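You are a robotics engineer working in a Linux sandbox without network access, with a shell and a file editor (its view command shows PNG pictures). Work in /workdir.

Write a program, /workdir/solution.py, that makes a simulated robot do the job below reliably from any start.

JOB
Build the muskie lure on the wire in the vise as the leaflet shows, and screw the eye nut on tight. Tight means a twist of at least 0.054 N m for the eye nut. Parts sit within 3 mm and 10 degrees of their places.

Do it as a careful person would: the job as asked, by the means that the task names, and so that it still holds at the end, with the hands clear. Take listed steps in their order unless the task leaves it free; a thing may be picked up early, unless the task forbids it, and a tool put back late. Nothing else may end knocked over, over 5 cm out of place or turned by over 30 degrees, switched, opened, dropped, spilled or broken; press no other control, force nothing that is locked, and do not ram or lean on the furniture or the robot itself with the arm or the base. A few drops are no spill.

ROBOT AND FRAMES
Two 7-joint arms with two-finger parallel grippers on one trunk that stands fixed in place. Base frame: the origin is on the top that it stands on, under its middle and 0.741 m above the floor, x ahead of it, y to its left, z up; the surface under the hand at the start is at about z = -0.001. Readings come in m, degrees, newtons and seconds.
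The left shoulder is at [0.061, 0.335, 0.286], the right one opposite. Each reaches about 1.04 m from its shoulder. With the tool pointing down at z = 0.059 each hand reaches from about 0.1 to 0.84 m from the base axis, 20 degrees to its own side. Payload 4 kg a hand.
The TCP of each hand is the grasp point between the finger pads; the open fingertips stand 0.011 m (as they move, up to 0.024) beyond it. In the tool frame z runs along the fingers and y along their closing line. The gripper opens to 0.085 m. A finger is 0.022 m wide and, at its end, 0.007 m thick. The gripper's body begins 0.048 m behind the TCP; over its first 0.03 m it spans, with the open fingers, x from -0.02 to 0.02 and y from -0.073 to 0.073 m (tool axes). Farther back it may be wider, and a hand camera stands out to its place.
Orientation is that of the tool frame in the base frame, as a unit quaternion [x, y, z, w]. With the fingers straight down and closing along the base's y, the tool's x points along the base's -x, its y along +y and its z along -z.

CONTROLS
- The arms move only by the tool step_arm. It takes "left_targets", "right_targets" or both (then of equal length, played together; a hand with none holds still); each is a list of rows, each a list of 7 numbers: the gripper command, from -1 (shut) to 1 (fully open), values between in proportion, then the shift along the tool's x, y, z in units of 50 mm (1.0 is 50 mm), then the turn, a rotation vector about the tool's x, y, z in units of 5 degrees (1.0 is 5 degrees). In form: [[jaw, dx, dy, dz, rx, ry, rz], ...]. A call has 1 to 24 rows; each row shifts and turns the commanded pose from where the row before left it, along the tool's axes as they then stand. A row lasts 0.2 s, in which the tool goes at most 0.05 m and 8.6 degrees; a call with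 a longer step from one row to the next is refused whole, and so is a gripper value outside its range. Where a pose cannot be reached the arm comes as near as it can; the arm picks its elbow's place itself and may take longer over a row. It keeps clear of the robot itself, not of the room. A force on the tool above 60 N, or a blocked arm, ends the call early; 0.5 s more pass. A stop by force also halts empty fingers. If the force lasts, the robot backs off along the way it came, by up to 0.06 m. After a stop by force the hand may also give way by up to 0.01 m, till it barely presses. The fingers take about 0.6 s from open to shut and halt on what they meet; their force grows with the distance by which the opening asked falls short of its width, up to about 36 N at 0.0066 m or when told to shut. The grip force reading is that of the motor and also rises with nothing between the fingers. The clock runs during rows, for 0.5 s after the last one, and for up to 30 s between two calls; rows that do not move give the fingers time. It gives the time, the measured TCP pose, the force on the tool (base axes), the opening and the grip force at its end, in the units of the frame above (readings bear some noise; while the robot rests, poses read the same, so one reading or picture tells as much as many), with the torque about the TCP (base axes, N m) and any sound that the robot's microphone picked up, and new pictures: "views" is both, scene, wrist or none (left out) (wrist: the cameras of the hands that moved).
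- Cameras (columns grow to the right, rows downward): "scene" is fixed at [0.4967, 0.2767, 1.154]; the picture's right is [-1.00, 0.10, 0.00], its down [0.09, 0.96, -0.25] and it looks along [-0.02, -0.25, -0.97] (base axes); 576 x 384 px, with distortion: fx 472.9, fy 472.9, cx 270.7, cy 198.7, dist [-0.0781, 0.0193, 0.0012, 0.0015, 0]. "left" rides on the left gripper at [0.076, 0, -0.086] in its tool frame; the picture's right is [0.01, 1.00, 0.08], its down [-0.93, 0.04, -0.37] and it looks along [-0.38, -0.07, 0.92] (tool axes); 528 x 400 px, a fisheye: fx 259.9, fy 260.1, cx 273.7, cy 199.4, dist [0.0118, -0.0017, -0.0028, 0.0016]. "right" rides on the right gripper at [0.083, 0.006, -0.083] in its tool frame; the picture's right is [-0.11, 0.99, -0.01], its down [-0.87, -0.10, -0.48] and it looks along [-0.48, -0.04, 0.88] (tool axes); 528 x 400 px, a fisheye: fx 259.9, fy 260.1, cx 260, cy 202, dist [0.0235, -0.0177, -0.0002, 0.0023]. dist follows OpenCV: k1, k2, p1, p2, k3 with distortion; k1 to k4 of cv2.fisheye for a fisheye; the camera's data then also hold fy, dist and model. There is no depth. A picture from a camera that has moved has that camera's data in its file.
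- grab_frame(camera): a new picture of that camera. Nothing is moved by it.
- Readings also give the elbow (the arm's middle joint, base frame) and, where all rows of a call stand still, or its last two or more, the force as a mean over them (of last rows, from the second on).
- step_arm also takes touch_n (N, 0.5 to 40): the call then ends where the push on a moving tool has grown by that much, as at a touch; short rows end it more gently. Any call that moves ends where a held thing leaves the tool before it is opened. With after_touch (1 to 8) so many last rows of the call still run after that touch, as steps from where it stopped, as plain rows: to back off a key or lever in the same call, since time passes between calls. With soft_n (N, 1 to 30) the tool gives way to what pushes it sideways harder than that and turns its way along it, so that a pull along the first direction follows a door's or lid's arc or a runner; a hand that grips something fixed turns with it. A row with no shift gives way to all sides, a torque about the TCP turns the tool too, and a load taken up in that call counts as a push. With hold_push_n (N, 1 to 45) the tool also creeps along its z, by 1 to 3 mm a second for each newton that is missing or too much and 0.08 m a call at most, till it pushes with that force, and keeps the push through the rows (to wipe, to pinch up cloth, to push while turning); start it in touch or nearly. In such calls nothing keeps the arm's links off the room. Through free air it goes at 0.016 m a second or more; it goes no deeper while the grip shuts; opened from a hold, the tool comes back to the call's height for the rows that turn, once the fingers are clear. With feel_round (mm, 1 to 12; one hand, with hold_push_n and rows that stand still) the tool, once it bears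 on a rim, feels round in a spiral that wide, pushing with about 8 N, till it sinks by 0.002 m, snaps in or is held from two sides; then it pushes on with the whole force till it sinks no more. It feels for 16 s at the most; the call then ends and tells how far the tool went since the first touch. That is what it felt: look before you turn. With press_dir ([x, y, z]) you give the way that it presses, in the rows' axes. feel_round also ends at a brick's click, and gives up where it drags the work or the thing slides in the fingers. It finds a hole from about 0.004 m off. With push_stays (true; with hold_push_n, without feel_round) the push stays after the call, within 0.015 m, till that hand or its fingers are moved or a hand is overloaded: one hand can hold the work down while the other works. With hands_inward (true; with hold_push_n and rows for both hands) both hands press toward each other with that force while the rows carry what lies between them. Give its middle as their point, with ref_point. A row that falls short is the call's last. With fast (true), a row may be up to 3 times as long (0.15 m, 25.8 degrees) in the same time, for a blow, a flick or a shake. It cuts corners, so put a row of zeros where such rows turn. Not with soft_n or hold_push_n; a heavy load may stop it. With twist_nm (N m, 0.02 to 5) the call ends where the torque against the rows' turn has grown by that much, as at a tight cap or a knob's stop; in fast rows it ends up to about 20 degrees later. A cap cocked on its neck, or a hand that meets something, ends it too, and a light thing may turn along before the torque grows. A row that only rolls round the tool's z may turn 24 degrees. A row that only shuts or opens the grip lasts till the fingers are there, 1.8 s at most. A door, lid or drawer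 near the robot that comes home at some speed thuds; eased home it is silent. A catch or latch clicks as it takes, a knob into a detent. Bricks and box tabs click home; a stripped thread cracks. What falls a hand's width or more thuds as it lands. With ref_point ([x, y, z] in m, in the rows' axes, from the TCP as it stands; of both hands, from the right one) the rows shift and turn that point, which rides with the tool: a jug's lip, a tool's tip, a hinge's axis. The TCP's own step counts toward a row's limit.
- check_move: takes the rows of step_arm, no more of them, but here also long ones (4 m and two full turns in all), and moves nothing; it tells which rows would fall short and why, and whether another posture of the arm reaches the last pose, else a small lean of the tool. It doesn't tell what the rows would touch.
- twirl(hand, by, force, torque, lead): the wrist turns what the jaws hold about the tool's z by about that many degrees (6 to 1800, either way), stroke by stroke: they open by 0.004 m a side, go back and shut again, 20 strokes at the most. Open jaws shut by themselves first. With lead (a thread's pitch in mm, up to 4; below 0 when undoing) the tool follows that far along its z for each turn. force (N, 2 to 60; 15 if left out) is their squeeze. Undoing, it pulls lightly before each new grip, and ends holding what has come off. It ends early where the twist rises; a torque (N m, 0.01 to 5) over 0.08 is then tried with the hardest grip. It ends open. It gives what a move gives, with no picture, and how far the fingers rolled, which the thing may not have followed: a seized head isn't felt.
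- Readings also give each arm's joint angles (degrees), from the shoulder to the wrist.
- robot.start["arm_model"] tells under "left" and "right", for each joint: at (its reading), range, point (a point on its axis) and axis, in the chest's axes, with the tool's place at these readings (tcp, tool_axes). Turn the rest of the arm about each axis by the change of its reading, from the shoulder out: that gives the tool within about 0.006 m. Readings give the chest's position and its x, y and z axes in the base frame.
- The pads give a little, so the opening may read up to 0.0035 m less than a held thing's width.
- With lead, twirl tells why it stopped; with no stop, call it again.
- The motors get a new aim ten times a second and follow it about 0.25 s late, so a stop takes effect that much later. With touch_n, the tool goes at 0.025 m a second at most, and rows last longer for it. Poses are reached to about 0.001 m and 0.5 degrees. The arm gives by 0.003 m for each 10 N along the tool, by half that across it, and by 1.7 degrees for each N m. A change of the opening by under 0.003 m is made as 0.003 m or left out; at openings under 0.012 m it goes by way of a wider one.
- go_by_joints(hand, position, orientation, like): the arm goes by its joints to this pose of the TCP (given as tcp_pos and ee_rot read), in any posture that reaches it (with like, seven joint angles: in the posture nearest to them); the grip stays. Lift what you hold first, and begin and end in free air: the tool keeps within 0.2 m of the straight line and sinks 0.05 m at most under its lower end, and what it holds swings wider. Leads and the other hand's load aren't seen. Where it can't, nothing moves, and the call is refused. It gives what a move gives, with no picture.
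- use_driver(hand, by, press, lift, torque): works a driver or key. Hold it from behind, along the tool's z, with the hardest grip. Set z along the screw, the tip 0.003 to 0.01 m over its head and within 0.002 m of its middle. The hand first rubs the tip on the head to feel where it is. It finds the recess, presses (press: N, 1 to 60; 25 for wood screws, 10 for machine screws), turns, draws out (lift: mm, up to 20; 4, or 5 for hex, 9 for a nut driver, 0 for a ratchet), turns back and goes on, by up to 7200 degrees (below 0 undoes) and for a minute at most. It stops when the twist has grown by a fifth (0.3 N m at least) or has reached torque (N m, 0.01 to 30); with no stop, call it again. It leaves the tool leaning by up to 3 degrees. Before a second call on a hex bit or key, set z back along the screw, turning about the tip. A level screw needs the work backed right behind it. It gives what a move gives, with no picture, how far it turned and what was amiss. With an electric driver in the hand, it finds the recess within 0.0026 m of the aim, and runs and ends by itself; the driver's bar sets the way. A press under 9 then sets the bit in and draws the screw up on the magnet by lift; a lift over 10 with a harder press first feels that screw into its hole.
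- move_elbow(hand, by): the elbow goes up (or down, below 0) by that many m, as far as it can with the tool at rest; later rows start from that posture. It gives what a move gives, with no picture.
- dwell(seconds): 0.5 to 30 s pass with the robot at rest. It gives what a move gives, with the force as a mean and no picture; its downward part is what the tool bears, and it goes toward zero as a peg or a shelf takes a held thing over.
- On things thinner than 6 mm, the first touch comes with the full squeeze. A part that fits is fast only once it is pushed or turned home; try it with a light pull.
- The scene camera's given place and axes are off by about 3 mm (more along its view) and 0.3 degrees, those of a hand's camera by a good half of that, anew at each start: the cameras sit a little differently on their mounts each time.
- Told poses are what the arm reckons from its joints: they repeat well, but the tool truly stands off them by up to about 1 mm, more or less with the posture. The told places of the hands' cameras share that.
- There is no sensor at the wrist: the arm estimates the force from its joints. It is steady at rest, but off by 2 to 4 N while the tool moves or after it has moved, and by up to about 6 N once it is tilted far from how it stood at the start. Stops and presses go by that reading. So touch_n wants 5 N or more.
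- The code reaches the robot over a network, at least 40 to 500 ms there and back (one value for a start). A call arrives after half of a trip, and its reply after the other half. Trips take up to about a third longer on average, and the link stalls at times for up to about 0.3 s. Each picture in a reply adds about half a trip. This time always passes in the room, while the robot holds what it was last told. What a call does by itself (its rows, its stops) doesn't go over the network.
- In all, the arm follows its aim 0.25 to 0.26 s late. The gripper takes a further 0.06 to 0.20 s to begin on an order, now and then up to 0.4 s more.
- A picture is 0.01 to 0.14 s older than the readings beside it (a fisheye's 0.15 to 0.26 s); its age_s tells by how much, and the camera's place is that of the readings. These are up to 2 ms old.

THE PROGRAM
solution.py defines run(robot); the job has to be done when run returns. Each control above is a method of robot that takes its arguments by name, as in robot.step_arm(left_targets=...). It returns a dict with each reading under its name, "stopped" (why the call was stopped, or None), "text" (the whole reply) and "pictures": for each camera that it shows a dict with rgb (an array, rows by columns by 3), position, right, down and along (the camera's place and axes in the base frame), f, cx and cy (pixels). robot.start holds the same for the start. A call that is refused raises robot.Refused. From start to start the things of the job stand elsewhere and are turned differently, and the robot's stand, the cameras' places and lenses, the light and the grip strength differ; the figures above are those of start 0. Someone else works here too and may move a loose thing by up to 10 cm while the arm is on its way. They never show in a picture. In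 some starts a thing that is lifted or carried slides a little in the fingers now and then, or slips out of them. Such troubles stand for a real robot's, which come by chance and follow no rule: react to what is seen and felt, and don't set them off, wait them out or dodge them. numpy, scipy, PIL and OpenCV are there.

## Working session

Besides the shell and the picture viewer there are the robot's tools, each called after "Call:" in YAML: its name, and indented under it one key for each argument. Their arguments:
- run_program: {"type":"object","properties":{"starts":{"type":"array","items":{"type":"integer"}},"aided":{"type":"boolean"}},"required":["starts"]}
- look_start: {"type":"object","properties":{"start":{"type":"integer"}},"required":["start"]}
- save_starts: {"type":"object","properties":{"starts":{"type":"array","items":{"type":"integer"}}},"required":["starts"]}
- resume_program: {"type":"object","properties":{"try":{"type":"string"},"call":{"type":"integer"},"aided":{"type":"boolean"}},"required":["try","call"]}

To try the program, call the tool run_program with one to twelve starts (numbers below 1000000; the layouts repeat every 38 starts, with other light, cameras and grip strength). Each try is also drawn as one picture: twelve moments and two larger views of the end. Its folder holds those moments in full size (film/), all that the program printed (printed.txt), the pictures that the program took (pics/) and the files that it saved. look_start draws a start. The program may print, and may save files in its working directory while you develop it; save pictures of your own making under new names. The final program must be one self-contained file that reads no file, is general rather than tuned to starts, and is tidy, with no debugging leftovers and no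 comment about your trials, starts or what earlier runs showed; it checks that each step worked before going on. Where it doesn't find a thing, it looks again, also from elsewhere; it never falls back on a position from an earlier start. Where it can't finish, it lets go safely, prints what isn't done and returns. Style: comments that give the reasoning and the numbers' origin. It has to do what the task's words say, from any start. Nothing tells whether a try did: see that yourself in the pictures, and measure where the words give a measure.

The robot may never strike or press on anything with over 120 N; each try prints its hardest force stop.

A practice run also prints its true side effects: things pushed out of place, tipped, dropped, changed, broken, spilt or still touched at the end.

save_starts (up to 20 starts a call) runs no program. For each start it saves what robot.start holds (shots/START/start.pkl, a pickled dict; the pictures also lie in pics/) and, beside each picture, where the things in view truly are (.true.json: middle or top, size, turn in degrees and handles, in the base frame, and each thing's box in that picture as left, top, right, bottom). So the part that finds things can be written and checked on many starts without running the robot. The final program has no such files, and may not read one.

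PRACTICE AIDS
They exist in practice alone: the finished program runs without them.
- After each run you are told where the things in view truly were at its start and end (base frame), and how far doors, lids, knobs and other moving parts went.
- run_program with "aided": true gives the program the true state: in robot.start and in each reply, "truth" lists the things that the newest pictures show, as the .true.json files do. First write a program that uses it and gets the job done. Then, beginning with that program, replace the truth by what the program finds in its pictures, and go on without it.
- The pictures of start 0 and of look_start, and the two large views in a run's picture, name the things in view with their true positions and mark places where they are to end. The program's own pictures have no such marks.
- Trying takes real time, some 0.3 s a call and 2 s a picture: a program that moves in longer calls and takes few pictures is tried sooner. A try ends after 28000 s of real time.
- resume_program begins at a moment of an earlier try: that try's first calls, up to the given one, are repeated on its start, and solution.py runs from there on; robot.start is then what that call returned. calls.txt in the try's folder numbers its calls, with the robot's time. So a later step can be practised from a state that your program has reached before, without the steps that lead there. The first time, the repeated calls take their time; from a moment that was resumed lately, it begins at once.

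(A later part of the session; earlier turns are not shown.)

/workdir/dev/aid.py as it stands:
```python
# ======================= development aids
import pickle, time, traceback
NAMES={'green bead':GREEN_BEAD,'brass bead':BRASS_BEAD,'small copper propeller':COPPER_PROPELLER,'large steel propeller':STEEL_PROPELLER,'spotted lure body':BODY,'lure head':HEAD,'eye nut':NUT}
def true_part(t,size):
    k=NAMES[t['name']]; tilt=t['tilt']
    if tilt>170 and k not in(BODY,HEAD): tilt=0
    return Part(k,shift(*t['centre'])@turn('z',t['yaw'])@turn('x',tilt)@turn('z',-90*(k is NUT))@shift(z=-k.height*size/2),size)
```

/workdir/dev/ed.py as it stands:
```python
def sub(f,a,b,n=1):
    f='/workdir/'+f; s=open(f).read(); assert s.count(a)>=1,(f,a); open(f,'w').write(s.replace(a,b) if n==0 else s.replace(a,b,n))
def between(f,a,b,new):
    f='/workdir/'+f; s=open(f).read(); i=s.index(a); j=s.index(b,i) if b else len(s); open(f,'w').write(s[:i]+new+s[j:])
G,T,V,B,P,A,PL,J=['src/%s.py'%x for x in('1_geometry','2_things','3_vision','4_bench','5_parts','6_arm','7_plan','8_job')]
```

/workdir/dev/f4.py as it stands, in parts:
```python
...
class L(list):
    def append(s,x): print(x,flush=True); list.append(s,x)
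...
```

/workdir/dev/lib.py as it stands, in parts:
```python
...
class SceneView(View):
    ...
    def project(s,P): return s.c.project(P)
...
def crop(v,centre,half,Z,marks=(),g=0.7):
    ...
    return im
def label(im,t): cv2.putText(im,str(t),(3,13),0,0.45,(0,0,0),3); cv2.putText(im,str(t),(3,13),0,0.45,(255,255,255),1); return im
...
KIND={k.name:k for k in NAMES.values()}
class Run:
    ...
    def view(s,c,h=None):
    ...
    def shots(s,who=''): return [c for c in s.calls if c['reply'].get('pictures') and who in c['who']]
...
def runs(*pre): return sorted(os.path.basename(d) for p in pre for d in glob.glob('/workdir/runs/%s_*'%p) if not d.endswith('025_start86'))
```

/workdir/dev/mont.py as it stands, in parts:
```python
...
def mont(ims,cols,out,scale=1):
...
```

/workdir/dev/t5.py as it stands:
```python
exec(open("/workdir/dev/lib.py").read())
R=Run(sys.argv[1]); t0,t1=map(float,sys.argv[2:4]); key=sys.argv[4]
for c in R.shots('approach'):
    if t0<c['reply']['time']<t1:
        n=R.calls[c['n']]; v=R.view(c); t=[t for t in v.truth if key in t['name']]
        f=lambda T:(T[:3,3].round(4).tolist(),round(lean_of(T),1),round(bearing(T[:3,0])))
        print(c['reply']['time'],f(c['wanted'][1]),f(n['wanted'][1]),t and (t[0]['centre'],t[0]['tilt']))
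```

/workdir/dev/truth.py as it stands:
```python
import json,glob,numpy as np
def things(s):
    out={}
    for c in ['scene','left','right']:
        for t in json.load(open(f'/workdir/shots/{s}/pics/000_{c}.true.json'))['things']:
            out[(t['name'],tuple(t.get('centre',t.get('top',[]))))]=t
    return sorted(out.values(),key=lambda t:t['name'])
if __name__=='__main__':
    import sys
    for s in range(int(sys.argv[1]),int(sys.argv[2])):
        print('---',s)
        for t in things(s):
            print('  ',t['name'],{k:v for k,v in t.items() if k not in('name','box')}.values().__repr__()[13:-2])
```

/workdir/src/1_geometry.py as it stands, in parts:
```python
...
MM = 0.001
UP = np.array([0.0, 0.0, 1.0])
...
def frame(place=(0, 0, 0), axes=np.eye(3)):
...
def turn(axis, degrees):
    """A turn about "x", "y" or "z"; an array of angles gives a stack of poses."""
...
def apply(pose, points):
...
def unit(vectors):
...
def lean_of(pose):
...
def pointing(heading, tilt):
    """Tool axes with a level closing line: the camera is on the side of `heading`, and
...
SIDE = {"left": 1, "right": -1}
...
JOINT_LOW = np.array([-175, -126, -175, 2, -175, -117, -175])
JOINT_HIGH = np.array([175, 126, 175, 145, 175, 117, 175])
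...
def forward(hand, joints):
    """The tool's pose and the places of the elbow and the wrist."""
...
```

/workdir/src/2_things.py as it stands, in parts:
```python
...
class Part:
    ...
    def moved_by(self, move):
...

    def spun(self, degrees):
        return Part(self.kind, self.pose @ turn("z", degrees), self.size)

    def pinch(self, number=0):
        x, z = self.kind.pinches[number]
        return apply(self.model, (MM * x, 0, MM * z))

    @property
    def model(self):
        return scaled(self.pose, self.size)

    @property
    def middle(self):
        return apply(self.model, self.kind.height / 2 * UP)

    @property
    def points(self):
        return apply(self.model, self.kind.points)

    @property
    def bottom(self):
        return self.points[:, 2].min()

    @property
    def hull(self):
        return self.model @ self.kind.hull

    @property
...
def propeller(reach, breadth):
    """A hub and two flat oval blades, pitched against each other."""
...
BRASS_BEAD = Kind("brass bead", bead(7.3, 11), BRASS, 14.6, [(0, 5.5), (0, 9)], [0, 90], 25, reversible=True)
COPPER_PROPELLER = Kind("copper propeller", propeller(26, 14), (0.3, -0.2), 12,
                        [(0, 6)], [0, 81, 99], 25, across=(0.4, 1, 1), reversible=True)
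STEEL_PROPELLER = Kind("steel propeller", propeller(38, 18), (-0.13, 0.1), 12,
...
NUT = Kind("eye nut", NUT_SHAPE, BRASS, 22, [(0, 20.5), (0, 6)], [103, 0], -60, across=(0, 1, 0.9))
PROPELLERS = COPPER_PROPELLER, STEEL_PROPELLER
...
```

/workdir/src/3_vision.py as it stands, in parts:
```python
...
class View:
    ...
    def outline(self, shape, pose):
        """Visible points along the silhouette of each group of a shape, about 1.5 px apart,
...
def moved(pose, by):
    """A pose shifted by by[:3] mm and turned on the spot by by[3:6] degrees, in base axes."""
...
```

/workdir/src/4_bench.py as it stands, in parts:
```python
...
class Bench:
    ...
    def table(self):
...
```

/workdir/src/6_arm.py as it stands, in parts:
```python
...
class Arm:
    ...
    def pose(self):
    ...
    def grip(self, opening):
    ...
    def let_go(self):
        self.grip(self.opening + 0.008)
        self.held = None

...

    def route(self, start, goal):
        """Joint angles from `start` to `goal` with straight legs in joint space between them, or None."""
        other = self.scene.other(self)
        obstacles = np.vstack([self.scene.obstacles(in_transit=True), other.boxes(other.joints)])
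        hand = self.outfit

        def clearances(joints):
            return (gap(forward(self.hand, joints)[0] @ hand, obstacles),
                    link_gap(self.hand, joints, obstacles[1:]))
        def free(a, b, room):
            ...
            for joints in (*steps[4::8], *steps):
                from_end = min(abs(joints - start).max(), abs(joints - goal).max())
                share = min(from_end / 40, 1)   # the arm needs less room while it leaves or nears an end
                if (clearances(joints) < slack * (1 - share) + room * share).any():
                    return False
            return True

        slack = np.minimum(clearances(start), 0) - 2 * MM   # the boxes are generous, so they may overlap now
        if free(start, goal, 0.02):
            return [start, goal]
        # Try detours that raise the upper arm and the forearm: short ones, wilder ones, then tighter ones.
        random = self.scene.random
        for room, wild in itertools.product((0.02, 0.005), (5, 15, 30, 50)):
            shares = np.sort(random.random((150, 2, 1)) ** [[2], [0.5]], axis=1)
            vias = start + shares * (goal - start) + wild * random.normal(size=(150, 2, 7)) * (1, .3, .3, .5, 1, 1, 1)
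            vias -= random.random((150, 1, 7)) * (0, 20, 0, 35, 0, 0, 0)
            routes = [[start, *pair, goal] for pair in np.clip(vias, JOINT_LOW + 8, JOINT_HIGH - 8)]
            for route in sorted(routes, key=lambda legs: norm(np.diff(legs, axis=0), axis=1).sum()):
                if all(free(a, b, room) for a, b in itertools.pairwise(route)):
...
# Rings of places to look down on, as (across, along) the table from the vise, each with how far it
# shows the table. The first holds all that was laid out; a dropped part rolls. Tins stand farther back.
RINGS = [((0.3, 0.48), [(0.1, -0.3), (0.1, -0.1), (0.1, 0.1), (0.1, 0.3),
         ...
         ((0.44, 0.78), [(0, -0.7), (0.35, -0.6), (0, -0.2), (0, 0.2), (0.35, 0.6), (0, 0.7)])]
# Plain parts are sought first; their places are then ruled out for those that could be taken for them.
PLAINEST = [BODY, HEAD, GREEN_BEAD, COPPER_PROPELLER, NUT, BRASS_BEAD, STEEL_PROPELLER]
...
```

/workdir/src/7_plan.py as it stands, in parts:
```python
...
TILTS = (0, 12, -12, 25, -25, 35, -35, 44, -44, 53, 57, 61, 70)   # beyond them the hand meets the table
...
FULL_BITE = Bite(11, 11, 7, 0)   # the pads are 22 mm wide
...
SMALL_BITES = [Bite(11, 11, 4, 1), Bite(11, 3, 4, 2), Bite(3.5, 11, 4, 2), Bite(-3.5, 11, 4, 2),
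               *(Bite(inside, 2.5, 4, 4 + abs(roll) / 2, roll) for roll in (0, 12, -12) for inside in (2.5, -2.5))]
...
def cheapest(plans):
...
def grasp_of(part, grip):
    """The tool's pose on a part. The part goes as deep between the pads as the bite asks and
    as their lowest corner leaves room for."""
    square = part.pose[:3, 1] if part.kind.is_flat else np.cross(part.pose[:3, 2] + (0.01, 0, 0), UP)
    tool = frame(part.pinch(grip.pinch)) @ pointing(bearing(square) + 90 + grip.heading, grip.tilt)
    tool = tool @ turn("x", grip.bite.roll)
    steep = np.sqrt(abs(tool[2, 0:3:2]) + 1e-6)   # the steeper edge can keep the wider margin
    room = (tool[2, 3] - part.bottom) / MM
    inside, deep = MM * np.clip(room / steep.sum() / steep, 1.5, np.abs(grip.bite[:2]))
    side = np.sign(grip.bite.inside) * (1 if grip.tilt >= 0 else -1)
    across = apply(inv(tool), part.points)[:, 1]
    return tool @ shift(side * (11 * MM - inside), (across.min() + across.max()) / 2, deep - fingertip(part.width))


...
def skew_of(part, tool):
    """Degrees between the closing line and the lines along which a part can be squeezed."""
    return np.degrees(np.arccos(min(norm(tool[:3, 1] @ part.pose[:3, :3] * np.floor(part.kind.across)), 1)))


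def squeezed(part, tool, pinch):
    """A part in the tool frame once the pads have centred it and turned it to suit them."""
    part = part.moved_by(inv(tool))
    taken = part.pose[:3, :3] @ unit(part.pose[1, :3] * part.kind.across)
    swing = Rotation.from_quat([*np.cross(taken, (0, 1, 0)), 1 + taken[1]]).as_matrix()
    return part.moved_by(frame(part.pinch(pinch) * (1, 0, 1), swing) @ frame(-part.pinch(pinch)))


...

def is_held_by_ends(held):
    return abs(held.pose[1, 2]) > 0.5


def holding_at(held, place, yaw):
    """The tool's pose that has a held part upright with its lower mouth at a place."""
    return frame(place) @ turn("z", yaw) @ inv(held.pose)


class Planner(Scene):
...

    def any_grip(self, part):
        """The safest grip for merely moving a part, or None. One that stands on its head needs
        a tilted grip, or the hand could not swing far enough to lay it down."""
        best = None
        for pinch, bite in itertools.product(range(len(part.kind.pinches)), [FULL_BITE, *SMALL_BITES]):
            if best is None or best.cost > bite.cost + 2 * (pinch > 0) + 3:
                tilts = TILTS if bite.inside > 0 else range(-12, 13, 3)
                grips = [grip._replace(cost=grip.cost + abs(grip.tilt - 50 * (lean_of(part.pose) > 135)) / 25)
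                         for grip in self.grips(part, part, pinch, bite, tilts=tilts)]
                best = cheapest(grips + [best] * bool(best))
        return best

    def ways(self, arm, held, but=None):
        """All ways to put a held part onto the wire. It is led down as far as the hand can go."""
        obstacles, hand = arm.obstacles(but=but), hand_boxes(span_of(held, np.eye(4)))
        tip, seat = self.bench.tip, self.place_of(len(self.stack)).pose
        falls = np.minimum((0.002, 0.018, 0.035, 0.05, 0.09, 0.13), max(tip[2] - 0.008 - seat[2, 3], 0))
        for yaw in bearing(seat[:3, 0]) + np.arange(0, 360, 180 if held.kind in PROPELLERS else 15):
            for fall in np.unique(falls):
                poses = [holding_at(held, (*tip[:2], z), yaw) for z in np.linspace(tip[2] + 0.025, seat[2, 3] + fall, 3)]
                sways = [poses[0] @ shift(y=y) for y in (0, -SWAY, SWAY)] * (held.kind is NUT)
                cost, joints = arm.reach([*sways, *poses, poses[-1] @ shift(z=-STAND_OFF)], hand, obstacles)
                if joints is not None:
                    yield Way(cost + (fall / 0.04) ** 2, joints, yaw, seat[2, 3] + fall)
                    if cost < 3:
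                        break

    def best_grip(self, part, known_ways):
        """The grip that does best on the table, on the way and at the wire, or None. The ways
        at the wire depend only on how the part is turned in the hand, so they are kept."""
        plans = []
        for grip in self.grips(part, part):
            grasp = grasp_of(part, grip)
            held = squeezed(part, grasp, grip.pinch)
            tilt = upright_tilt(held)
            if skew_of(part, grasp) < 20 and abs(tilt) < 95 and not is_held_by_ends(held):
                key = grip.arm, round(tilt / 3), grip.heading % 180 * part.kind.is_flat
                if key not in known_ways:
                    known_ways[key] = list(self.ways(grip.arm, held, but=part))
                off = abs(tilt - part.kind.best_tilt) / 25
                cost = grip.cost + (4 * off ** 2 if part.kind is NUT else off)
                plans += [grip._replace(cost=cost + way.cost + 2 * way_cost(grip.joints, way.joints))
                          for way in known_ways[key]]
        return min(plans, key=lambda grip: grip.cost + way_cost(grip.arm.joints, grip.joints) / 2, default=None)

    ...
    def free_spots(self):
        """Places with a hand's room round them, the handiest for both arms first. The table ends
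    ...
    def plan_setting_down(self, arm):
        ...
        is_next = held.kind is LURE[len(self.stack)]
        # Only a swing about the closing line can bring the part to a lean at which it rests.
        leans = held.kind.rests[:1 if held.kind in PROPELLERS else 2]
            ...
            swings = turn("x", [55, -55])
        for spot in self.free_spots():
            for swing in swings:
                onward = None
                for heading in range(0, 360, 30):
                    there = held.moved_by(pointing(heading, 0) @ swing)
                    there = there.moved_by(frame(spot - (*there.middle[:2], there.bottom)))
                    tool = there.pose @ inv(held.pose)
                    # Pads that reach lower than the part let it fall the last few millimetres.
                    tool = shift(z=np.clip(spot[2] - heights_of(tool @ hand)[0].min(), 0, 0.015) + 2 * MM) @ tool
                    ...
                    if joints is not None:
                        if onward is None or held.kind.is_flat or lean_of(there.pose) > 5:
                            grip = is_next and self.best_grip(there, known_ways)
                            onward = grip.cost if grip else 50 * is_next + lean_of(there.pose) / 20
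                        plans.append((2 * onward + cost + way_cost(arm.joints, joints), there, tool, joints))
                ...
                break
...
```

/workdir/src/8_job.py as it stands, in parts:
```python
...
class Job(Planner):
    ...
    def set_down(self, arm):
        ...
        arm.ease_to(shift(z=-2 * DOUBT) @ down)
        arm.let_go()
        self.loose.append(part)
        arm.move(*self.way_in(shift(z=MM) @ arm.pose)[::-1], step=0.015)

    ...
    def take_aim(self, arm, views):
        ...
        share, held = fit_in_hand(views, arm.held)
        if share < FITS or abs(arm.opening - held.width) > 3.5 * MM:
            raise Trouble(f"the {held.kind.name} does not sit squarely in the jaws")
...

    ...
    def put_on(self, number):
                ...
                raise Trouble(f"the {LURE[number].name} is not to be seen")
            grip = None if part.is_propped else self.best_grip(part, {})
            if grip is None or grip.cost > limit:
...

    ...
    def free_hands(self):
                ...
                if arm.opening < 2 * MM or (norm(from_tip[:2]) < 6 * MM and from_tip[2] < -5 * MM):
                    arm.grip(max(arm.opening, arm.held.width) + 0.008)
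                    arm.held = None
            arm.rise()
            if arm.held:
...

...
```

View /tmp/a.png

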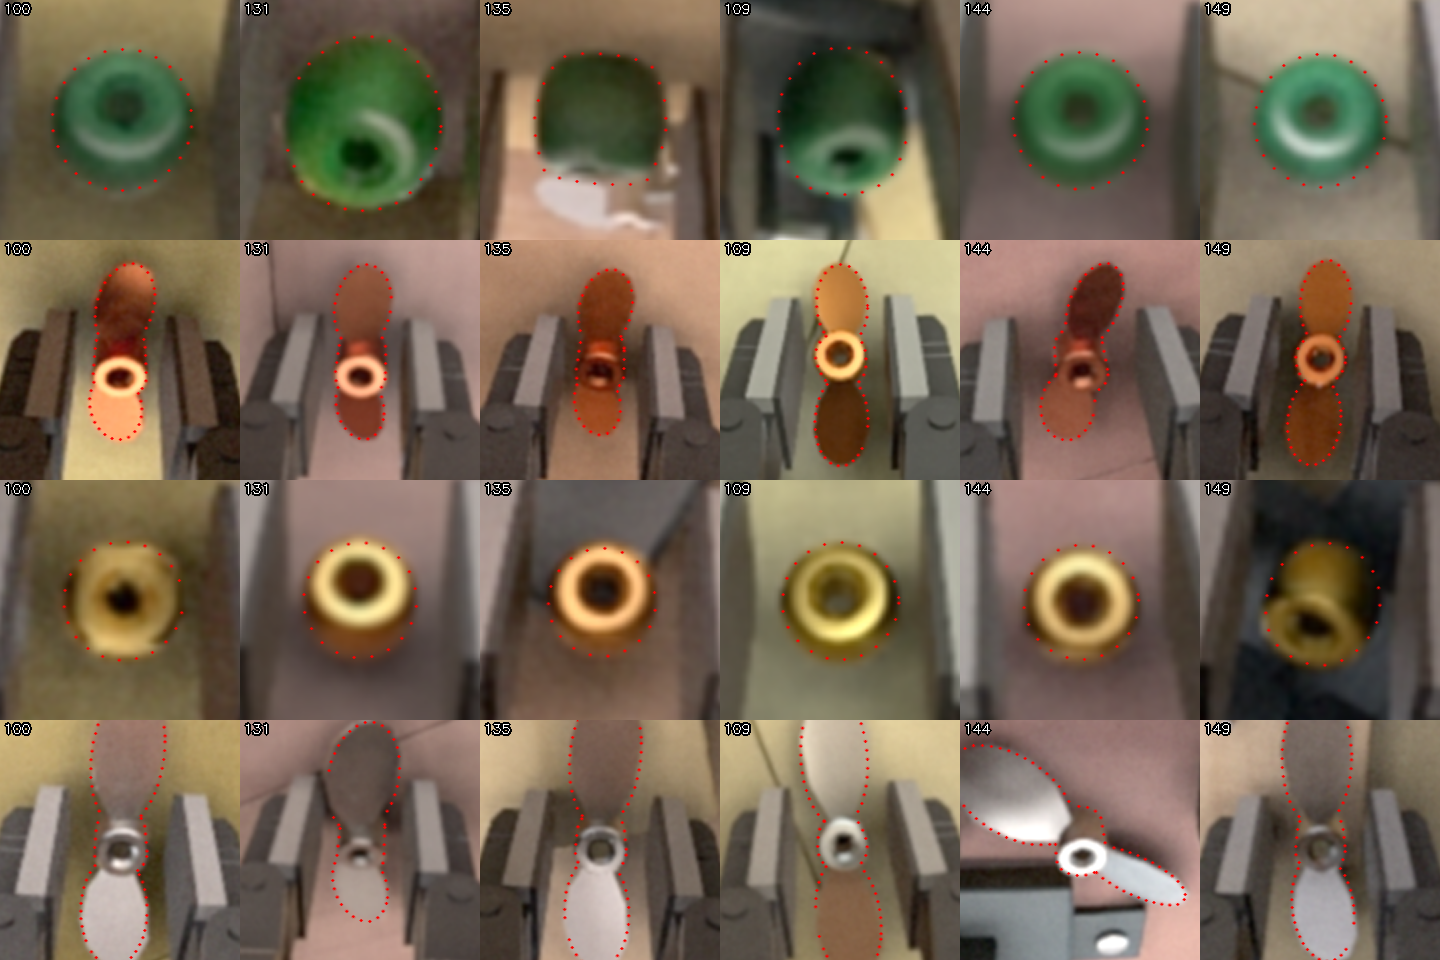

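```bash
cd /workdir/dev && head -40 ../runs/032_start148/printed.txt; python3 t5.py 032_start148 100 700 copper
```

```text
survey 89 size 1.065 table -0.0099 vise [ 0.4191 -0.1003] 175.2 []
143 green l 57  c4
222 coppe r -25  c14
  266 set_down {'stopped': 'stopped in row 6 (right hand): the held thing left the tool; the commanded pose is now the measur
At 266 s: the right arm was stopped: stopped in row 6 (right hand): the held thing left the tool; the commanded pose is now the measured one.
352 coppe l 0  c1
   laid, lean 44
  replan copper propeller
450 coppe r 0  c1
   laid, lean 44
  replan copper propeller
557 coppe l 0  c1
   laid, lean 26
647 coppe r 0  c1
   laid, lean 26
  replan copper propeller
761 coppe l 25  c2
   laid, lean 27
  replan copper propeller
876 coppe r 0  c0
   laid, lean 44
961 coppe r 0  c1
   laid, lean 26
1058 coppe l 25  c2
   laid, lean 27
At 1118 s: no grip on the copper propeller leads onto the wire.
1212 coppe r 0  c0
   laid, lean 26
  replan copper propeller
1321 coppe r -25  c2
  1370 set_down {'stopped': 'stopped (right hand): the held thing left the tool; the commanded pose is now the measured one', 
At 1370 s: the right arm was stopped: stopped (right hand): the held thing left the tool; the commanded pose is now the measured one.
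1462 coppe r 0  c1
   laid, lean 26
  replan copper propeller
1560 coppe l -35  c2
   laid, lean 28
  replan copper propeller
1660 coppe l 0  c1
   laid, lean 44
140.0 ([0.4419, 0.0023, -0.0099], np.float64(0.0), 0) ([0.4419, 0.0014, -0.0097], np.float64(0.0), 0) ([0.129, 0.002, 0.012], 0)
142.7 ([0.4419, 0.0014, -0.0097], np.float64(0.0), 0) ([0.4421, 0.0012, -0.0094], np.float64(0.0), 0) ([0.129, 0.002, 0.012], 0)
219.2 ([0.1294, 0.0011, 0.005], np.float64(0.0), 109) ([0.1287, 0.0014, 0.0052], np.float64(0.0), 109) ([0.129, 0.002, 0.012], 0)
222.4 ([0.1287, 0.0014, 0.0052], np.float64(0.0), 109) ([0.1286, 0.0014, 0.0048], np.float64(0.0), 108) ([0.129, 0.002, 0.012], 0)
348.5 ([0.448, -0.0187, -0.0016], np.float64(99.0), 150) ([0.4477, -0.0183, -0.0016], np.float64(99.0), 150) ([0.45, -0.013, -0.002], 81)
351.6 ([0.4477, -0.0183, -0.0016], np.float64(99.0), 150) ([0.4475, -0.0185, -0.0017], np.float64(99.0), 150) ([0.45, -0.013, -0.002], 81)
428.7 ([0.529, -0.2001, -0.0055], np.float64(44.0), 120) ([0.5363, -0.1963, -0.0016], np.float64(99.0), 118) ([0.541, -0.193, -0.002], 81)
447.4 ([0.5363, -0.1963, -0.0016], np.float64(99.0), 118) ([0.5367, -0.1965, -0.0018], np.float64(99.0), 118) ([0.541, -0.193, -0.002], 81)
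450.5 ([0.5367, -0.1965, -0.0018], np.float64(99.0), 118) ([0.5366, -0.1964, -0.0016], np.float64(99.0), 118) ([0.541, -0.193, -0.002], 81)
532.2 ([0.5328, -0.2024, -0.0055], np.float64(44.3), 180) ([0.5324, -0.1816, -0.0036], np.float64(81.0), 1) ([0.532, -0.188, -0.002], 81)
554.2 ([0.5324, -0.1816, -0.0036], np.float64(81.0), 1) ([0.5321, -0.182, -0.0037], np.float64(81.0), 1) ([0.532, -0.188, -0.002], 81)
557.2 ([0.5321, -0.182, -0.0037], np.float64(81.0), 1) ([0.5319, -0.182, -0.0036], np.float64(81.0), 1) ([0.532, -0.188, -0.002], 81)
643.9 ([0.5304, -0.1993, -0.0071], np.float64(25.9), 120) ([0.5329, -0.1982, -0.0036], np.float64(81.0), 120) ([0.537, -0.195, -0.002], 81)
647.0 ([0.5329, -0.1982, -0.0036], np.float64(81.0), 120) ([0.5328, -0.1985, -0.0029], np.float64(81.0), 120) ([0.537, -0.195, -0.002], 81)
```

```bash
cd /workdir/dev && sed -n 40,70p ../runs/032_start148/printed.txt; python3 s1.py 032_start148 345 430 copper | cut -c1-170; python3 - <<'EOF'
exec(open("/workdir/dev/lib.py").read())
R=Run('032_start148'); s=R.bench.size; ims=[]
for c in R.shots('pick'):
    if 300<c['reply']['time']<1900:
        k=KIND[c['wanted'][0]]; v=R.view(c); P=Part(k,c['wanted'][1],s)
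        o=[x['reply'][v.hand+'_opening'] for x in R.calls[c['n']:c['n']+4]]
        ims.append(label(crop(v,v.project(P.middle),70,2.5,[(v.outline(k.shape,P.model)[1][::3],(0,0,255))]),'%.0f %.4f'%(c['reply']['time'],o[-1])))
mont(ims[:8],4,'/tmp/a.png')
EOF
```

```text
   laid, lean 44
1743 coppe r 0  c1
   laid, lean 26
At 1833 s: the copper propeller is not where it was seen.
1928 coppe l 44  c5
2001 brass r 57  c4
2070 spott l -44  c3
2127 brass r 25  c3
2182 red h r 0  c2
   sunk 4.1
   sunk 4.2
   sunk 2.0
2267 steel r 25  c2
2331 eye n l 44  c4
   sunk 3.2
2747 rolled 2247 [180, 71, 'S', 2, 'S']
The lure is built and its eye nut is tight.
143 346.6 go go_b [ 0.4514 -0.0133  0.1349] y-120 t0 0.0213 0.1 [-1.1, -0.6, 2.3]  
144 347.4 approach step [ 0.4515 -0.0134  0.1353] y-120 t0 0.0213 0.0 [-1.0, -0.4, 1.8]  
145 348.5 approach step [ 0.4515 -0.0132  0.1352] y-120 t0 0.0213 0.0 [-1.0, -0.4, 1.9]  [(-31.0, 81, [0.45, -0.013, -0.002])]
146 350.5 approach step [ 0.4498 -0.0127  0.0543] y-120 t0 0.0213 0.1 [0.5, -0.6, 2.5]  
147 351.6 approach step [ 0.4498 -0.0127  0.0542] y-120 t0 0.0213 0.0 [0.5, -0.5, 2.7]  [(-31.0, 81, [0.45, -0.013, -0.002])]
148 352.7 pick step [ 0.4515 -0.0136  0.0355] y-120 t0 0.0213 0.1 [-1.0, 0.2, 1.3]  
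149 354.4 pick step [ 0.4498 -0.0124  0.0185] y-120 t0 0.0213 0.1 [-1.5, 0.2, 3.1]  
150 355.2 pick step [ 0.4504 -0.0124  0.0173] y-120 t0 0.0213 0.0 [-1.3, 0.1, 3.5]  
151 356.1 pick step [ 0.45   -0.0124  0.0162] y-120 t0 0.0213 0.0 [-0.8, 0.6, 3.6]  
152 357.0 pick step [ 0.4506 -0.0126  0.015 ] y-120 t0 0.0213 0.0 [-0.4, 0.8, 3.2]  
153 357.9 pick step [ 0.4507 -0.0128  0.0146] y-120 t0 0.0213 0.0 [0.1, 1.0, 4.6]  
154 358.7 pick step [ 0.4507 -0.0128  0.0146] y-120 t0 0.0213 0.1 [-1.0, 1.6, 7.7]  
155 359.6 pick step [ 0.4506 -0.0127  0.0146] y-120 t0 0.0213 0.0 [-0.2, 1.0, 4.1]  
156 360.7 pick step [ 0.4507 -0.0128  0.0146] y-120 t0 0.0213 0.1 [-0.3, 1.0, 3.6]  [(-31.0, 81, [0.45, -0.013, -0.002])]
157 362.2 pick step [ 0.4508 -0.0126  0.0151] y-120 t0 0.0127 39.6 [-0.1, 0.9, 4.1]  
158 363.5 pick step [ 0.4506 -0.0127  0.0249] y-120 t0 0.0127 39.5 [-0.4, -0.5, -0.5]  
159 365.4 pick step [ 0.4501 -0.0129  0.1296] y-120 t0 0.0127 39.5 [0.3, -0.3, -0.1]  
160 390.6 set_down go_b [ 0.5422 -0.107   0.2316] y-130 t27 0.0127 40.0 [-1.8, 1.2, -0.7]  
161 392.2 set_down go_b [ 0.6508 -0.0834  0.2728] y-125 t42 0.0127 39.7 [-1.0, 0.8, 1.3]  
162 394.2 set_down go_b [ 0.5207 -0.205   0.1548] y-150 t55 0.0127 39.7 [0.2, 1.1, 1.0]  
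163 396.4 set_down step [ 0.5207 -0.2043  0.0319] y-150 t55 0.0127 39.4 [-0.1, 0.5, 0.4]  
164 397.3 set_down step [ 0.5204 -0.2045  0.0313] y-150 t55 0.0127 39.8 [-0.6, 0.7, 1.3]  
165 398.2 set_down step [ 0.5203 -0.2043  0.0301] y-150 t55 0.0127 39.8 [-0.3, 1.1, 1.3]  
166 399.0 set_down step [ 0.5204 -0.2046  0.0288] y-150 t55 0.0127 39.9 [0.0, 1.0, 1.4]  
167 399.9 set_down step [ 0.5206 -0.2043  0.0277] y-150 t55 0.0127 40.1 [0.0, 1.1, 1.3]  
168 400.8 set_down step [ 0.5204 -0.2045  0.0265] y-150 t55 0.0127 39.7 [-0.1, 1.3, 1.9]  
169 401.7 set_down step [ 0.5212 -0.205   0.0253] y-150 t55 0.0127 40.1 [0.0, 1.0, 2.1]  
170 402.5 set_down step [ 0.5205 -0.2039  0.0233] y-150 t55 0.0127 39.8 [0.2, 1.0, 1.9]  
171 403.4 set_down step [ 0.5204 -0.2044  0.0228] y-150 t55 0.0127 39.7 [0.2, 0.8, 2.1]  
172 404.3 set_down step [ 0.5202 -0.2044  0.0214] y-150 t55 0.0127 39.9 [0.4, 0.4, 2.5]  
173 405.1 set_down step [ 0.5204 -0.2044  0.0204] y-150 t55 0.0127 39.6 [0.0, -0.2, 2.3]  
174 406.0 set_down step [ 0.5209 -0.2048  0.0186] y-150 t55 0.0127 39.7 [-0.3, 0.3, 1.1]  
175 406.9 set_down step [ 0.5209 -0.205   0.0181] y-150 t55 0.0127 39.6 [-0.2, 0.3, 1.6]  
176 408.1 set_down step [ 0.5208 -0.2051  0.0183] y-150 t55 0.0203 0.0 [0.0, 0.6, 1.4]  
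177 411.0 set_down step [ 0.4925 -0.2208  0.1346] y-150 t55 0.0203 0.1 [-0.2, 0.8, 0.3]  
178 413.4 approach step [ 0.3126 -0.7657  0.6315] y-150 t33 0.0249 0.0 [2.3, -2.2, -1.3]  
179 416.4 go go_b [0.6292 0.0128 0.3781] y-115 t28 0.0203 0.2 [-1.7, -0.8, -0.4]  
180 418.8 go go_b [0.5558 0.2411 0.6315] y-100 t33 0.0203 0.0 [0.4, -0.5, 1.0]  
181 421.4 go go_b [ 0.5224 -0.6499  0.4657] y-92 t22 0.0249 0.1 [-1.4, -2.5, 0.3]  
182 424.2 go go_b [ 0.6097 -0.4232  0.2921] y-30 t11 0.0249 0.0 [0.6, -2.3, -0.2]  
183 426.8 go go_b [ 0.5327 -0.1976  0.1352] y30 t0 0.0249 0.1 [1.3, -1.2, -0.6]  
184 427.6 approach step [ 0.5333 -0.1983  0.1351] y30 t0 0.0249 0.1 [0.6, -1.4, 1.4]  
185 428.7 approach step [ 0.5332 -0.1983  0.1349] y30 t0 0.0249 0.1 [0.5, -1.4, 1.3]  [(-62.0, 81, [0.541, -0.193, -0.002])]
```

View /tmp/a.png

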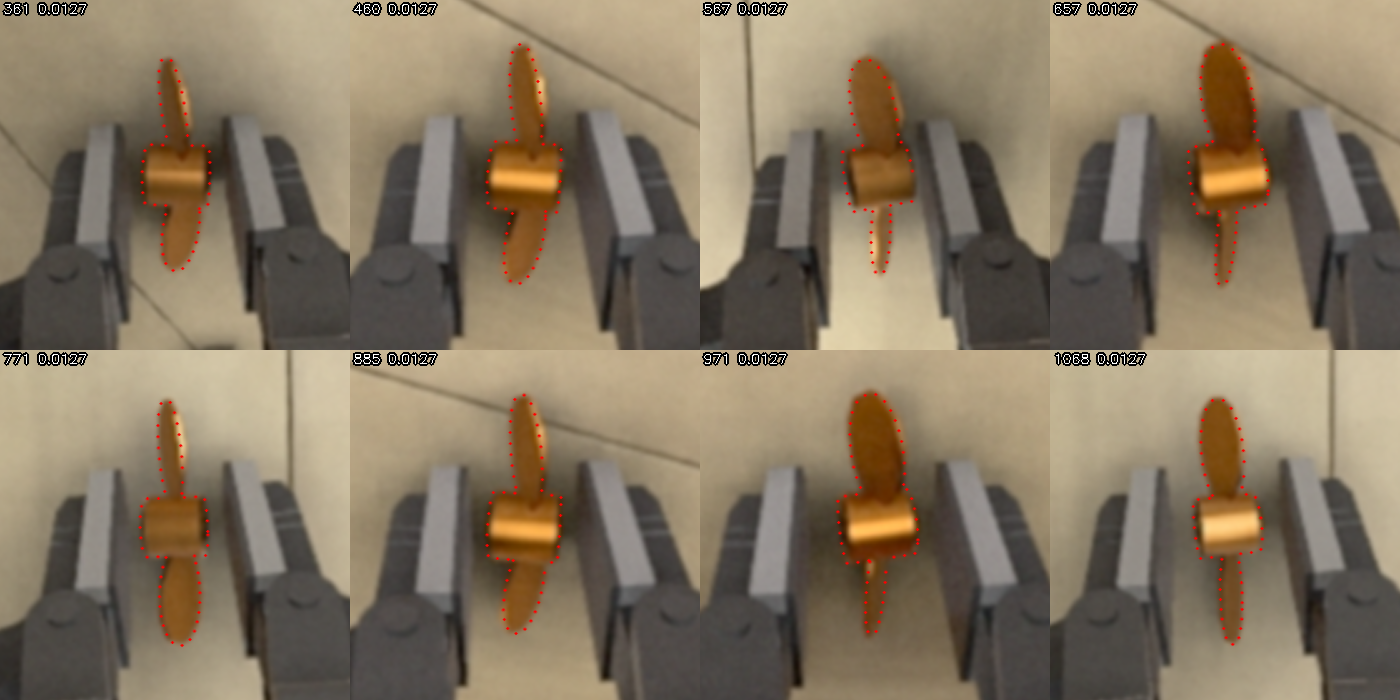

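```bash
cd /workdir/dev; cat > u7.py <<'EOF'
exec(open("/workdir/dev/lib.py").read())
from scipy.spatial import ConvexHull
for k in (*PROPELLERS,NUT):
    P=k.points-(0,0,k.height/2 if k is not NUT else .013); H=ConvexHull(P); o=set()
    for f,e in zip(H.simplices,H.equations):
        c=-e[3]*e[:3]; w=np.linalg.lstsq(P[f].T,c,rcond=None)[0]
        if w.min()>-1e-6: o.add((round(np.degrees(np.arccos(-e[2]))),round(abs(np.degrees(np.arcsin(e[0])))),round(-e[3]*1e3,1).item()))
    print(k.name,sorted(o))
for name in runs('031','032'):
    R=Run(name); M=inv(R.bench.middle); seg=[]; out=[]
    for i,c in enumerate(R.calls):
        if c['held']:
            h=list(c['held'])[0]; p=apply(M,c['reply'][h+'_tcp_pos']); seg.append(p); nm=c['held'][h][0]
            if 'left the tool' in (c['reply']['stopped'] or '') and 'free_hands' not in c['who']:
                t=[t for d in R.calls[i+1:] for t in (d['reply'].get('truth') or []) if d['reply'].get('pictures') and NAMES.get(t['name']) is KIND[nm]]
                out.append('DROP %s at %s -> %s tilt %s'%(nm[:3],p.round(2),t and apply(M,t[0]['centre']).round(2),t and t[0]['tilt']))
        elif seg:
            S=np.array(seg); seg=[]
            if S[:,2].max()>.36 or S[:,0].min()<-.17 or S[:,0].max()>.3: out.append('%s z%.2f x%.2f..%.2f'%(nm[:3],S[:,2].max(),S[:,0].min(),S[:,0].max()))
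    print(name[-3:],'; '.join(out))
EOF
python3 u7.py
```

```text
copper propeller [(0, 0, 6.0), (85, 1, 6.5), (95, 1, 6.5), (180, 0, 6.0)]
steel propeller [(0, 0, 6.0), (69, 3, 7.8), (111, 3, 7.8), (180, 0, 6.0)]
eye nut [(0, 0, 13.0), (79, 0, 9.2), (102, 78, 5.7), (173, 0, 18.0)]
100 
128 DROP eye at [ 0.12 -0.01  0.14] -> [0.14 0.01 0.  ] tilt 103; DROP eye at [-0.03 -0.    0.21] -> [ 0.26 -0.02  0.  ] tilt 103
129 cop z0.50 x-0.00..0.36
130 
131 
132 
133 
134 
135 cop z0.16 x-0.23..-0.05; DROP red at [-0.04  0.01  0.21] -> [-0.01  0.15  0.02] tilt 95; DROP red at [-0.06 -0.14  0.05] -> [-0.02 -0.2   0.01] tilt 108
136 DROP eye at [-0.06  0.    0.14] -> [-0.08  0.    0.01] tilt 103; cop z0.53 x-0.33..0.00; DROP ste at [-0.07 -0.13  0.2 ] -> [-0.18 -0.12  0.01] tilt 180; ste z0.28 x-0.18..0.00; DROP eye at [-0.09  0.01  0.09] -> [-0.09  0.01  0.01] tilt 103
137 gre z0.48 x-0.12..0.09; cop z0.29 x-0.18..0.00
139 red z0.26 x0.01..0.46
109 
140 DROP cop at [0.1  0.23 0.15] -> [0.08 0.18 0.02] tilt 0; bra z0.28 x-0.19..0.21
141 eye z0.37 x-0.21..0.03
143 spo z0.36 x-0.07..0.04; DROP eye at [0.2  0.21 0.18] -> [0.46 0.22 0.01] tilt 103
144 cop z0.38 x-0.09..0.07
145 DROP cop at [0.05 0.12 0.14] -> [0.03 0.08 0.01] tilt 0; spo z0.30 x-0.19..-0.01; DROP bra at [ 0.06 -0.17  0.14] -> [-0.   -0.    0.07] tilt 0
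146 
148 DROP cop at [ 0.11 -0.04  0.06] -> [ 0.09 -0.03  0.01] tilt 81; cop z0.35 x-0.40..-0.08; cop z0.40 x-0.09..0.42; DROP cop at [-0.11 -0.15  0.22] -> [-0.15 -0.1   0.01] tilt 81
149 cop z0.37 x-0.14..0.15
150 cop z0.25 x-0.00..0.44; bra z0.39 x-0.01..0.18; red z0.68 x0.01..0.42; eye z0.31 x0.00..0.47
151 eye z0.37 x-0.02..0.24
180 DROP eye at [ 0.13 -0.07  0.1 ] -> [ 0.12 -0.08  0.01] tilt 103
```

```bash
cd /workdir/dev && python3 - <<'EOF'
from ed import *
sub(T,'''    @property
    def width(self):
        return MM * self.kind.width * self.size
''','''    @property
    def is_on_edge(self):
        """A propeller that has fallen so can be swung upright only by its blades' tips."""
        return self.kind in PROPELLERS and abs(self.pose[2, 2]) < 0.6

    @property
    def width(self):
        return self.size * (self.kind.length if self.is_on_edge else MM * self.kind.width)

    @property
    def across(self):
        return np.array((1, 0.9, 0.9) if self.is_on_edge else self.kind.across)
''')
sub(T,'''propeller(26, 14), (0.3, -0.2), 12,
                        [(0, 6)], [0, 81, 99], 25, across=(0.4, 1, 1)''','''propeller(26, 14), (0.3, -0.2), 12,
                        [(0, 6)], [0, 81, 99], 25, across=(0.4, 1, 0)''')
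sub(T,'''[(0, 6)], [0, 81, 99], 25, across=(0.4, 1, 1)''','''[(0, 6)], [0, 68, 112], 25, across=(0.4, 1, 0)''')
sub(PL,'''    square = part.pose[:3, 1] if part.kind.is_flat else np.cross(part.pose[:3, 2] + (0.01, 0, 0), UP)
''','''    square = np.cross(part.pose[:3, 2] + (0.01, 0, 0), UP)
    if part.kind.is_flat:
        square = part.pose[:3, part.across.argmax()]
''')
sub(PL,'np.floor(part.kind.across)','np.floor(part.across)')
sub(PL,'''    part = part.moved_by(inv(tool))
    taken = part.pose[:3, :3] @ unit(part.pose[1, :3] * part.kind.across)
''','''    across, part = part.across, part.moved_by(inv(tool))
    taken = part.pose[:3, :3] @ unit(part.pose[1, :3] * across)
''')
between(PL,'def is_held_by_ends','def holding_at','''def resting_tilts(held):
    """For each useful lean to which a swing about the closing line can bring a held part, the tool's tilt."""
    tilts, found = np.arange(min(TILTS) - 4, max(TILTS)), {}
    ups = (pointing(0, tilts) @ held.pose)[:, 2, :3].clip(-1, 1)
    for lean in held.kind.rests[:1 if held.kind in PROPELLERS else 2]:
        misfits = abs(np.degrees(np.arccos(ups[:, 2])) - lean)
        misfits += held.kind.is_flat * np.degrees(np.arcsin(abs(ups[:, 1])))
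        if misfits.min() < 15:
            found[lean] = tilts[misfits.argmin()]
    return found


''')
between(PL,'    def any_grip','    def ways','''    def any_grip(self, part):
        """The safest grip for merely moving a part, or None. One that has to be turned over needs
        a tilted grip, or the hand could not swing far enough to lay it down."""
        def with_swing(grip):
            tilts = resting_tilts(squeezed(part, grasp_of(part, grip), grip.pinch)).values()
            return grip._replace(cost=grip.cost + np.hypot(grip.tilt, min(tilts, key=abs, default=500)) / 35)

        best = None
        for pinch, bite in itertools.product(range(len(part.kind.pinches)), [FULL_BITE, *SMALL_BITES]):
            if best is None or best.cost > bite.cost + 2 * (pinch > 0) + 3:
                grips = self.grips(part, part, pinch, bite, tilts=TILTS if bite.inside > 0 else range(-12, 13, 3))
                best = cheapest([*map(with_swing, grips), *[best] * bool(best)])
        return best

''')
sub(PL,' and abs(tilt) < 95 and not is_held_by_ends(held):',' and abs(tilt) < 95:')
sub(J,'None if part.is_propped else','None if part.is_propped or part.is_on_edge else')
between(PL,'        # Only a swing about','                    tool = there.pose @ inv','''        for spot in self.free_spots():
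            for lean, tilt in resting_tilts(held).items():
                onward, lying = None, held.moved_by(pointing(0, tilt))
                tipping = (lean - lean_of(lying.pose)) * unit(np.cross(UP, lying.pose[:3, 2]))
                for heading in range(0, 360, 30):
                    there = lying.moved_by(turn("z", heading) @ moved(np.eye(4), (0, 0, 0, *tipping)))
                    there = there.moved_by(frame(spot - (*there.middle[:2], there.bottom)))
''')
sub(PL,'held.kind.is_flat or lean_of(there.pose) > 5:','held.kind.is_flat or lean:')
sub(PL,'50 * is_next + lean_of(there.pose) / 20','50 * is_next + held.kind.rests.index(lean) * 4')
sub(J,'abs(arm.opening - held.width) > 3.5 * MM','abs(arm.opening - held.moved_by(arm.pose).width) > 3.5 * MM')
sub(J,'''                    arm.grip(max(arm.opening, arm.held.width) + 0.008)
                    arm.held = None
''','''                    arm.let_go()
''')
sub(A,'''        self.grip(self.opening + 0.008)
        self.held = None''','''        self.grip(self.opening + 0.008)
        self.held = None''')
sub(A,'''        if free(start, goal, 0.02):
            return [start, goal]
''','''        for route in [*self.low_routes(start, goal), [start, goal]]:
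            if all(free(a, b, 0.02) for a, b in itertools.pairwise(route)):
                return route
''')
sub(A,'''    def route(self, start, goal):''','''    def low_routes(self, start, goal):
        """A load keeps near the straight line, and so low over the table, in case it slips out."""
        def drawn_to(place, joints):
            return least_squares(lambda q: np.append(forward(self.hand, q)[0][:3, 3] - place, (q - joints) / 1500),
                                 np.clip(joints, JOINT_LOW + 3, JOINT_HIGH - 3), bounds=(JOINT_LOW, JOINT_HIGH)).x

        shares = np.linspace(0, 1, int(abs(goal - start).max() / 28) + 2)[1:-1]
        here, there = (forward(self.hand, joints)[0][:3, 3] for joints in (start, goal))
        for lift in (0, 0.04, 0.08, 0.14) if self.held else ():
            yield [start, *(drawn_to(here + share * (there - here) + lift * UP, start + share * (goal - start))
                            for share in shares), goal]

    def route(self, start, goal):''')
sub(G,'from scipy.spatial','from scipy.optimize import least_squares\nfrom scipy.spatial')
between(A,'# shows the table. The first','# Plain parts are','''# shows the table. The first holds all that was laid out; a dropped part can roll as far as the wall.
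RINGS = [((0.3, 0.48), [(0.1, -0.3), (0.1, -0.1), (0.1, 0.1), (0.1, 0.3),
                        (-0.1, 0.3), (-0.1, 0.1), (-0.1, -0.1), (-0.1, -0.3)]),
         ((0.44, 0.68), [(0, -0.5), (0.3, -0.35), (0.25, 0), (0.3, 0.35), (0, 0.5), (-0.22, 0.2), (-0.22, -0.2)]),
         ((0.56, 0.78), [(0, -0.7), (0.35, -0.6), (0.42, -0.2), (0, -0.2), (0, 0.2), (0.42, 0.2), (0.35, 0.6),
                         (0, 0.7)])]
''')
EOF
cat ../runs/032_start151/printed.txt ../runs/032_start140/printed.txt ../runs/032_start150/printed.txt | cut -c1-220
```

```text
survey 80 size 1.060 table -0.0080 vise [0.6062 0.0915] 1.0 []
134 green r 57  c4
203 coppe l 35  c10
268 brass l 57  c4
335 spott r -44  c3
   sunk 4.5
410 brass r 25  c3
469 red h l 0  c3
526 steel l 25  c3
594 eye n l -35  c7
  634 set_down {'left hand out of reach, approached as far as the arm can': 'row 8 (row 8: joint 7 at its end (1 is at the sh
  635 set_down {'left hand out of reach, approached as far as the arm can': 'row 2 (row 2: joint 7 at its end (1 is at the sh
  676 set_down {'heard': 'thud'}
  677 set_down {'left hand out of reach, approached as far as the arm can': 'row 5 (row 5: joint 7 at its end (1 is at the sh
   laid, lean 102
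At 707 s: the eye nut is not where it was seen.
780 eye n l 57  c4
   sunk 2.7
1195 rolled 2275 [180, 31, 'S', 0, 'S']
The lure is built and its eye nut is tight.
survey 134 size 0.955 table -0.0021 vise [0.2309 0.0291] 86.5 []
196 green l 44  c5
288 coppe r 12  c1
  325 set_down {'stopped': 'stopped (right hand): the held thing left the tool; the commanded pose is now the measured one', 
At 325 s: the right arm was stopped: stopped (right hand): the held thing left the tool; the commanded pose is now the measured one.
451 coppe r 25  c4
   laid, lean 0
537 coppe l -44  c8
634 brass r 57  c10
  652 pick {'right hand out of reach, approached as far as the arm can': "row 1 (row 1: the arm would meet the robot's bo
  672 set_down {'right hand out of reach, approached as far as the arm can': "row 11 (row 11: the arm would meet the robot's 
  674 set_down {'right hand out of reach, approached as far as the arm can': "row 1 (row 1: the arm would meet the robot's bo
   laid, lean 0
720 brass r 53  c4
809 spott l -44  c4
881 brass l 25  c3
958 red h r 25  c3
1018 steel r 12  c3
1088 eye n r 35  c6
   sunk -0.6
   sunk -0.3
   sunk -0.2
   sunk 0.7
  1174 thread {'heard': 'thud'}
At 1178 s: the eye nut does not show in its place on the wire.
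1277 eye n r 0 (1, 11, 11) c3
   laid, lean 103
1367 eye n l 44  c4
   sunk 3.1
  1833 stroke {'stopped': 'the grip shut on nothing'}
1884 rolled 2278 ['S', 81, 'S', 1, 'S']
   askew -7 0
The lure is built and its eye nut is tight.
survey 120 size 0.962 table -0.0057 vise [0.2156 0.1499] 83.4 []
169 red h r -12 (0, -3.5, 11) c4
   laid, lean 104
240 green l 53  c7
292 coppe l 44  c8
   askew 10 -25
405 brass r 44  c6
466 spott r 35  c4
519 brass r 25  c2
582 red h l -12  c9
667 steel r 0  c4
738 eye n l 44  c6
   sunk 2.4
  1182 stroke {'stopped': 'the grip shut on nothing'}
1234 rolled 2505 ['S', 1, 'S', 2, 'S']
The lure is built and its eye nut is tight.
While the hands withdraw: the left arm finds no free way.
While the hands withdraw: the left arm finds no free way.
```

```bash
cd /workdir/dev && cat > u8.py <<'EOF'
exec(open("/workdir/dev/lib.py").read())
R=Run(sys.argv[1]); t0,t1=map(float,sys.argv[2:4])
for c in R.calls:
    r=c['reply']
    if t0<=r['time']<=t1:
        h=c['args'].get('hand') or [k for k in SIDE if k+'_targets' in c['args']][0]
        o=[v for k,v in r.items() if 'out of reach' in k]
        if c['control']!='step_arm' or o or len(c['args'][h+'_targets'])>2: print(c['n'],r['time'],c['who'].split('/')[-1],h[0],c['control'][:4],np.array(r[h+'_tcp_pos']).round(3),np.round(r[h+'_joint angles']).astype(int),np.round(c['args'].get('like',[])).astype(int),o[0][:330] if o else '')
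EOF
python3 u8.py 032_start151 605 682; python3 u8.py 032_start140 630 690; grep -i -m3 refus ../runs/032_start151/calls.txt | cut -c1-300
```

```text
350 605.5 pick l step [0.848 0.083 0.035] [   8   74   -2   38  -33   49 -114] [] 
352 608.9 pick l step [0.849 0.083 0.044] [   8   74   -2   37  -32   50 -114] [] 
353 611.4 pick l step [0.849 0.084 0.141] [   8   68    1   31  -31   60 -120] [] 
354 628.6 set_down l go_b [ 0.827 -0.154  0.254] [  24   59   -1   51  -64   26 -110] [  24   59    1   51  -65   27 -110] 
355 631.4 set_down l step [ 0.734 -0.202  0.252] [  53   51   26   71  -78    7 -137] [] 
356 634.3 set_down l step [ 0.604 -0.152  0.185] [  88   78   97   85  -90   56 -175] [] row 8 (row 8: joint 7 at its end (1 is at the shoulder); short by 0.012 m and 2.0 degrees)
357 635.4 set_down l step [ 0.593 -0.146  0.167] [  89   78   96   87  -90   55 -175] [] row 2 (row 2: joint 7 at its end (1 is at the shoulder); short by 0.017 m and 1.0 degrees)
399 677.2 set_down l step [ 0.545 -0.128  0.165] [  95   79  100   93  -87   59 -175] [] row 5 (row 5: joint 7 at its end (1 is at the shoulder); short by 0.005 m and 0.0 degrees)
239 632.6 approach r step [0.067 0.093 0.041] [ 70  72  -6  60 -20 100 156] [] 
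242 637.6 pick r step [0.044 0.071 0.024] [ 71  71  -7  67 -19  94 157] [] 
250 647.6 pick r step [0.043 0.069 0.021] [ 71  71  -7  67 -19  93 157] [] 
252 650.9 pick r step [0.043 0.069 0.031] [ 71  70  -6  68 -20  94 157] [] 
253 652.0 pick r step [0.043 0.069 0.031] [ 71  70  -6  68 -20  94 157] [] row 1 (row 1: the arm would meet the robot's body; short by 0.017 m and 0.0 degrees)
254 672.5 set_down r step [0.108 0.267 0.133] [ 62  58  -7  62 -37  78 148] [] row 11 (row 11: the arm would meet the robot's body; short by 0.02 m and 3.0 degrees)
255 674.1 set_down r step [0.107 0.267 0.132] [ 62  58  -7  62 -36  78 148] [] row 1 (row 1: the arm would meet the robot's body; short by 0.028 m and 4.0 degrees)
256 679.2 set_down r go_b [0.329 0.477 0.274] [ 66  47  -4  72 -76   7 117] [ 68  47  -1  72 -79   8 118] 
257 681.8 set_down r go_b [0.426 0.385 0.261] [ 71  44   0  78 -94 -24 106] [ 73  44   3  78 -95 -22 105] 
258 684.8 set_down r go_b [0.45  0.218 0.175] [  73   46    0   87 -107  -48   70] [  74   46    1   87 -109  -47   71] 
259 687.6 set_down r go_b [0.409 0.023 0.152] [  76   48    0   95 -122  -73   37] [  76   47    0   96 -122  -73   37] 
```

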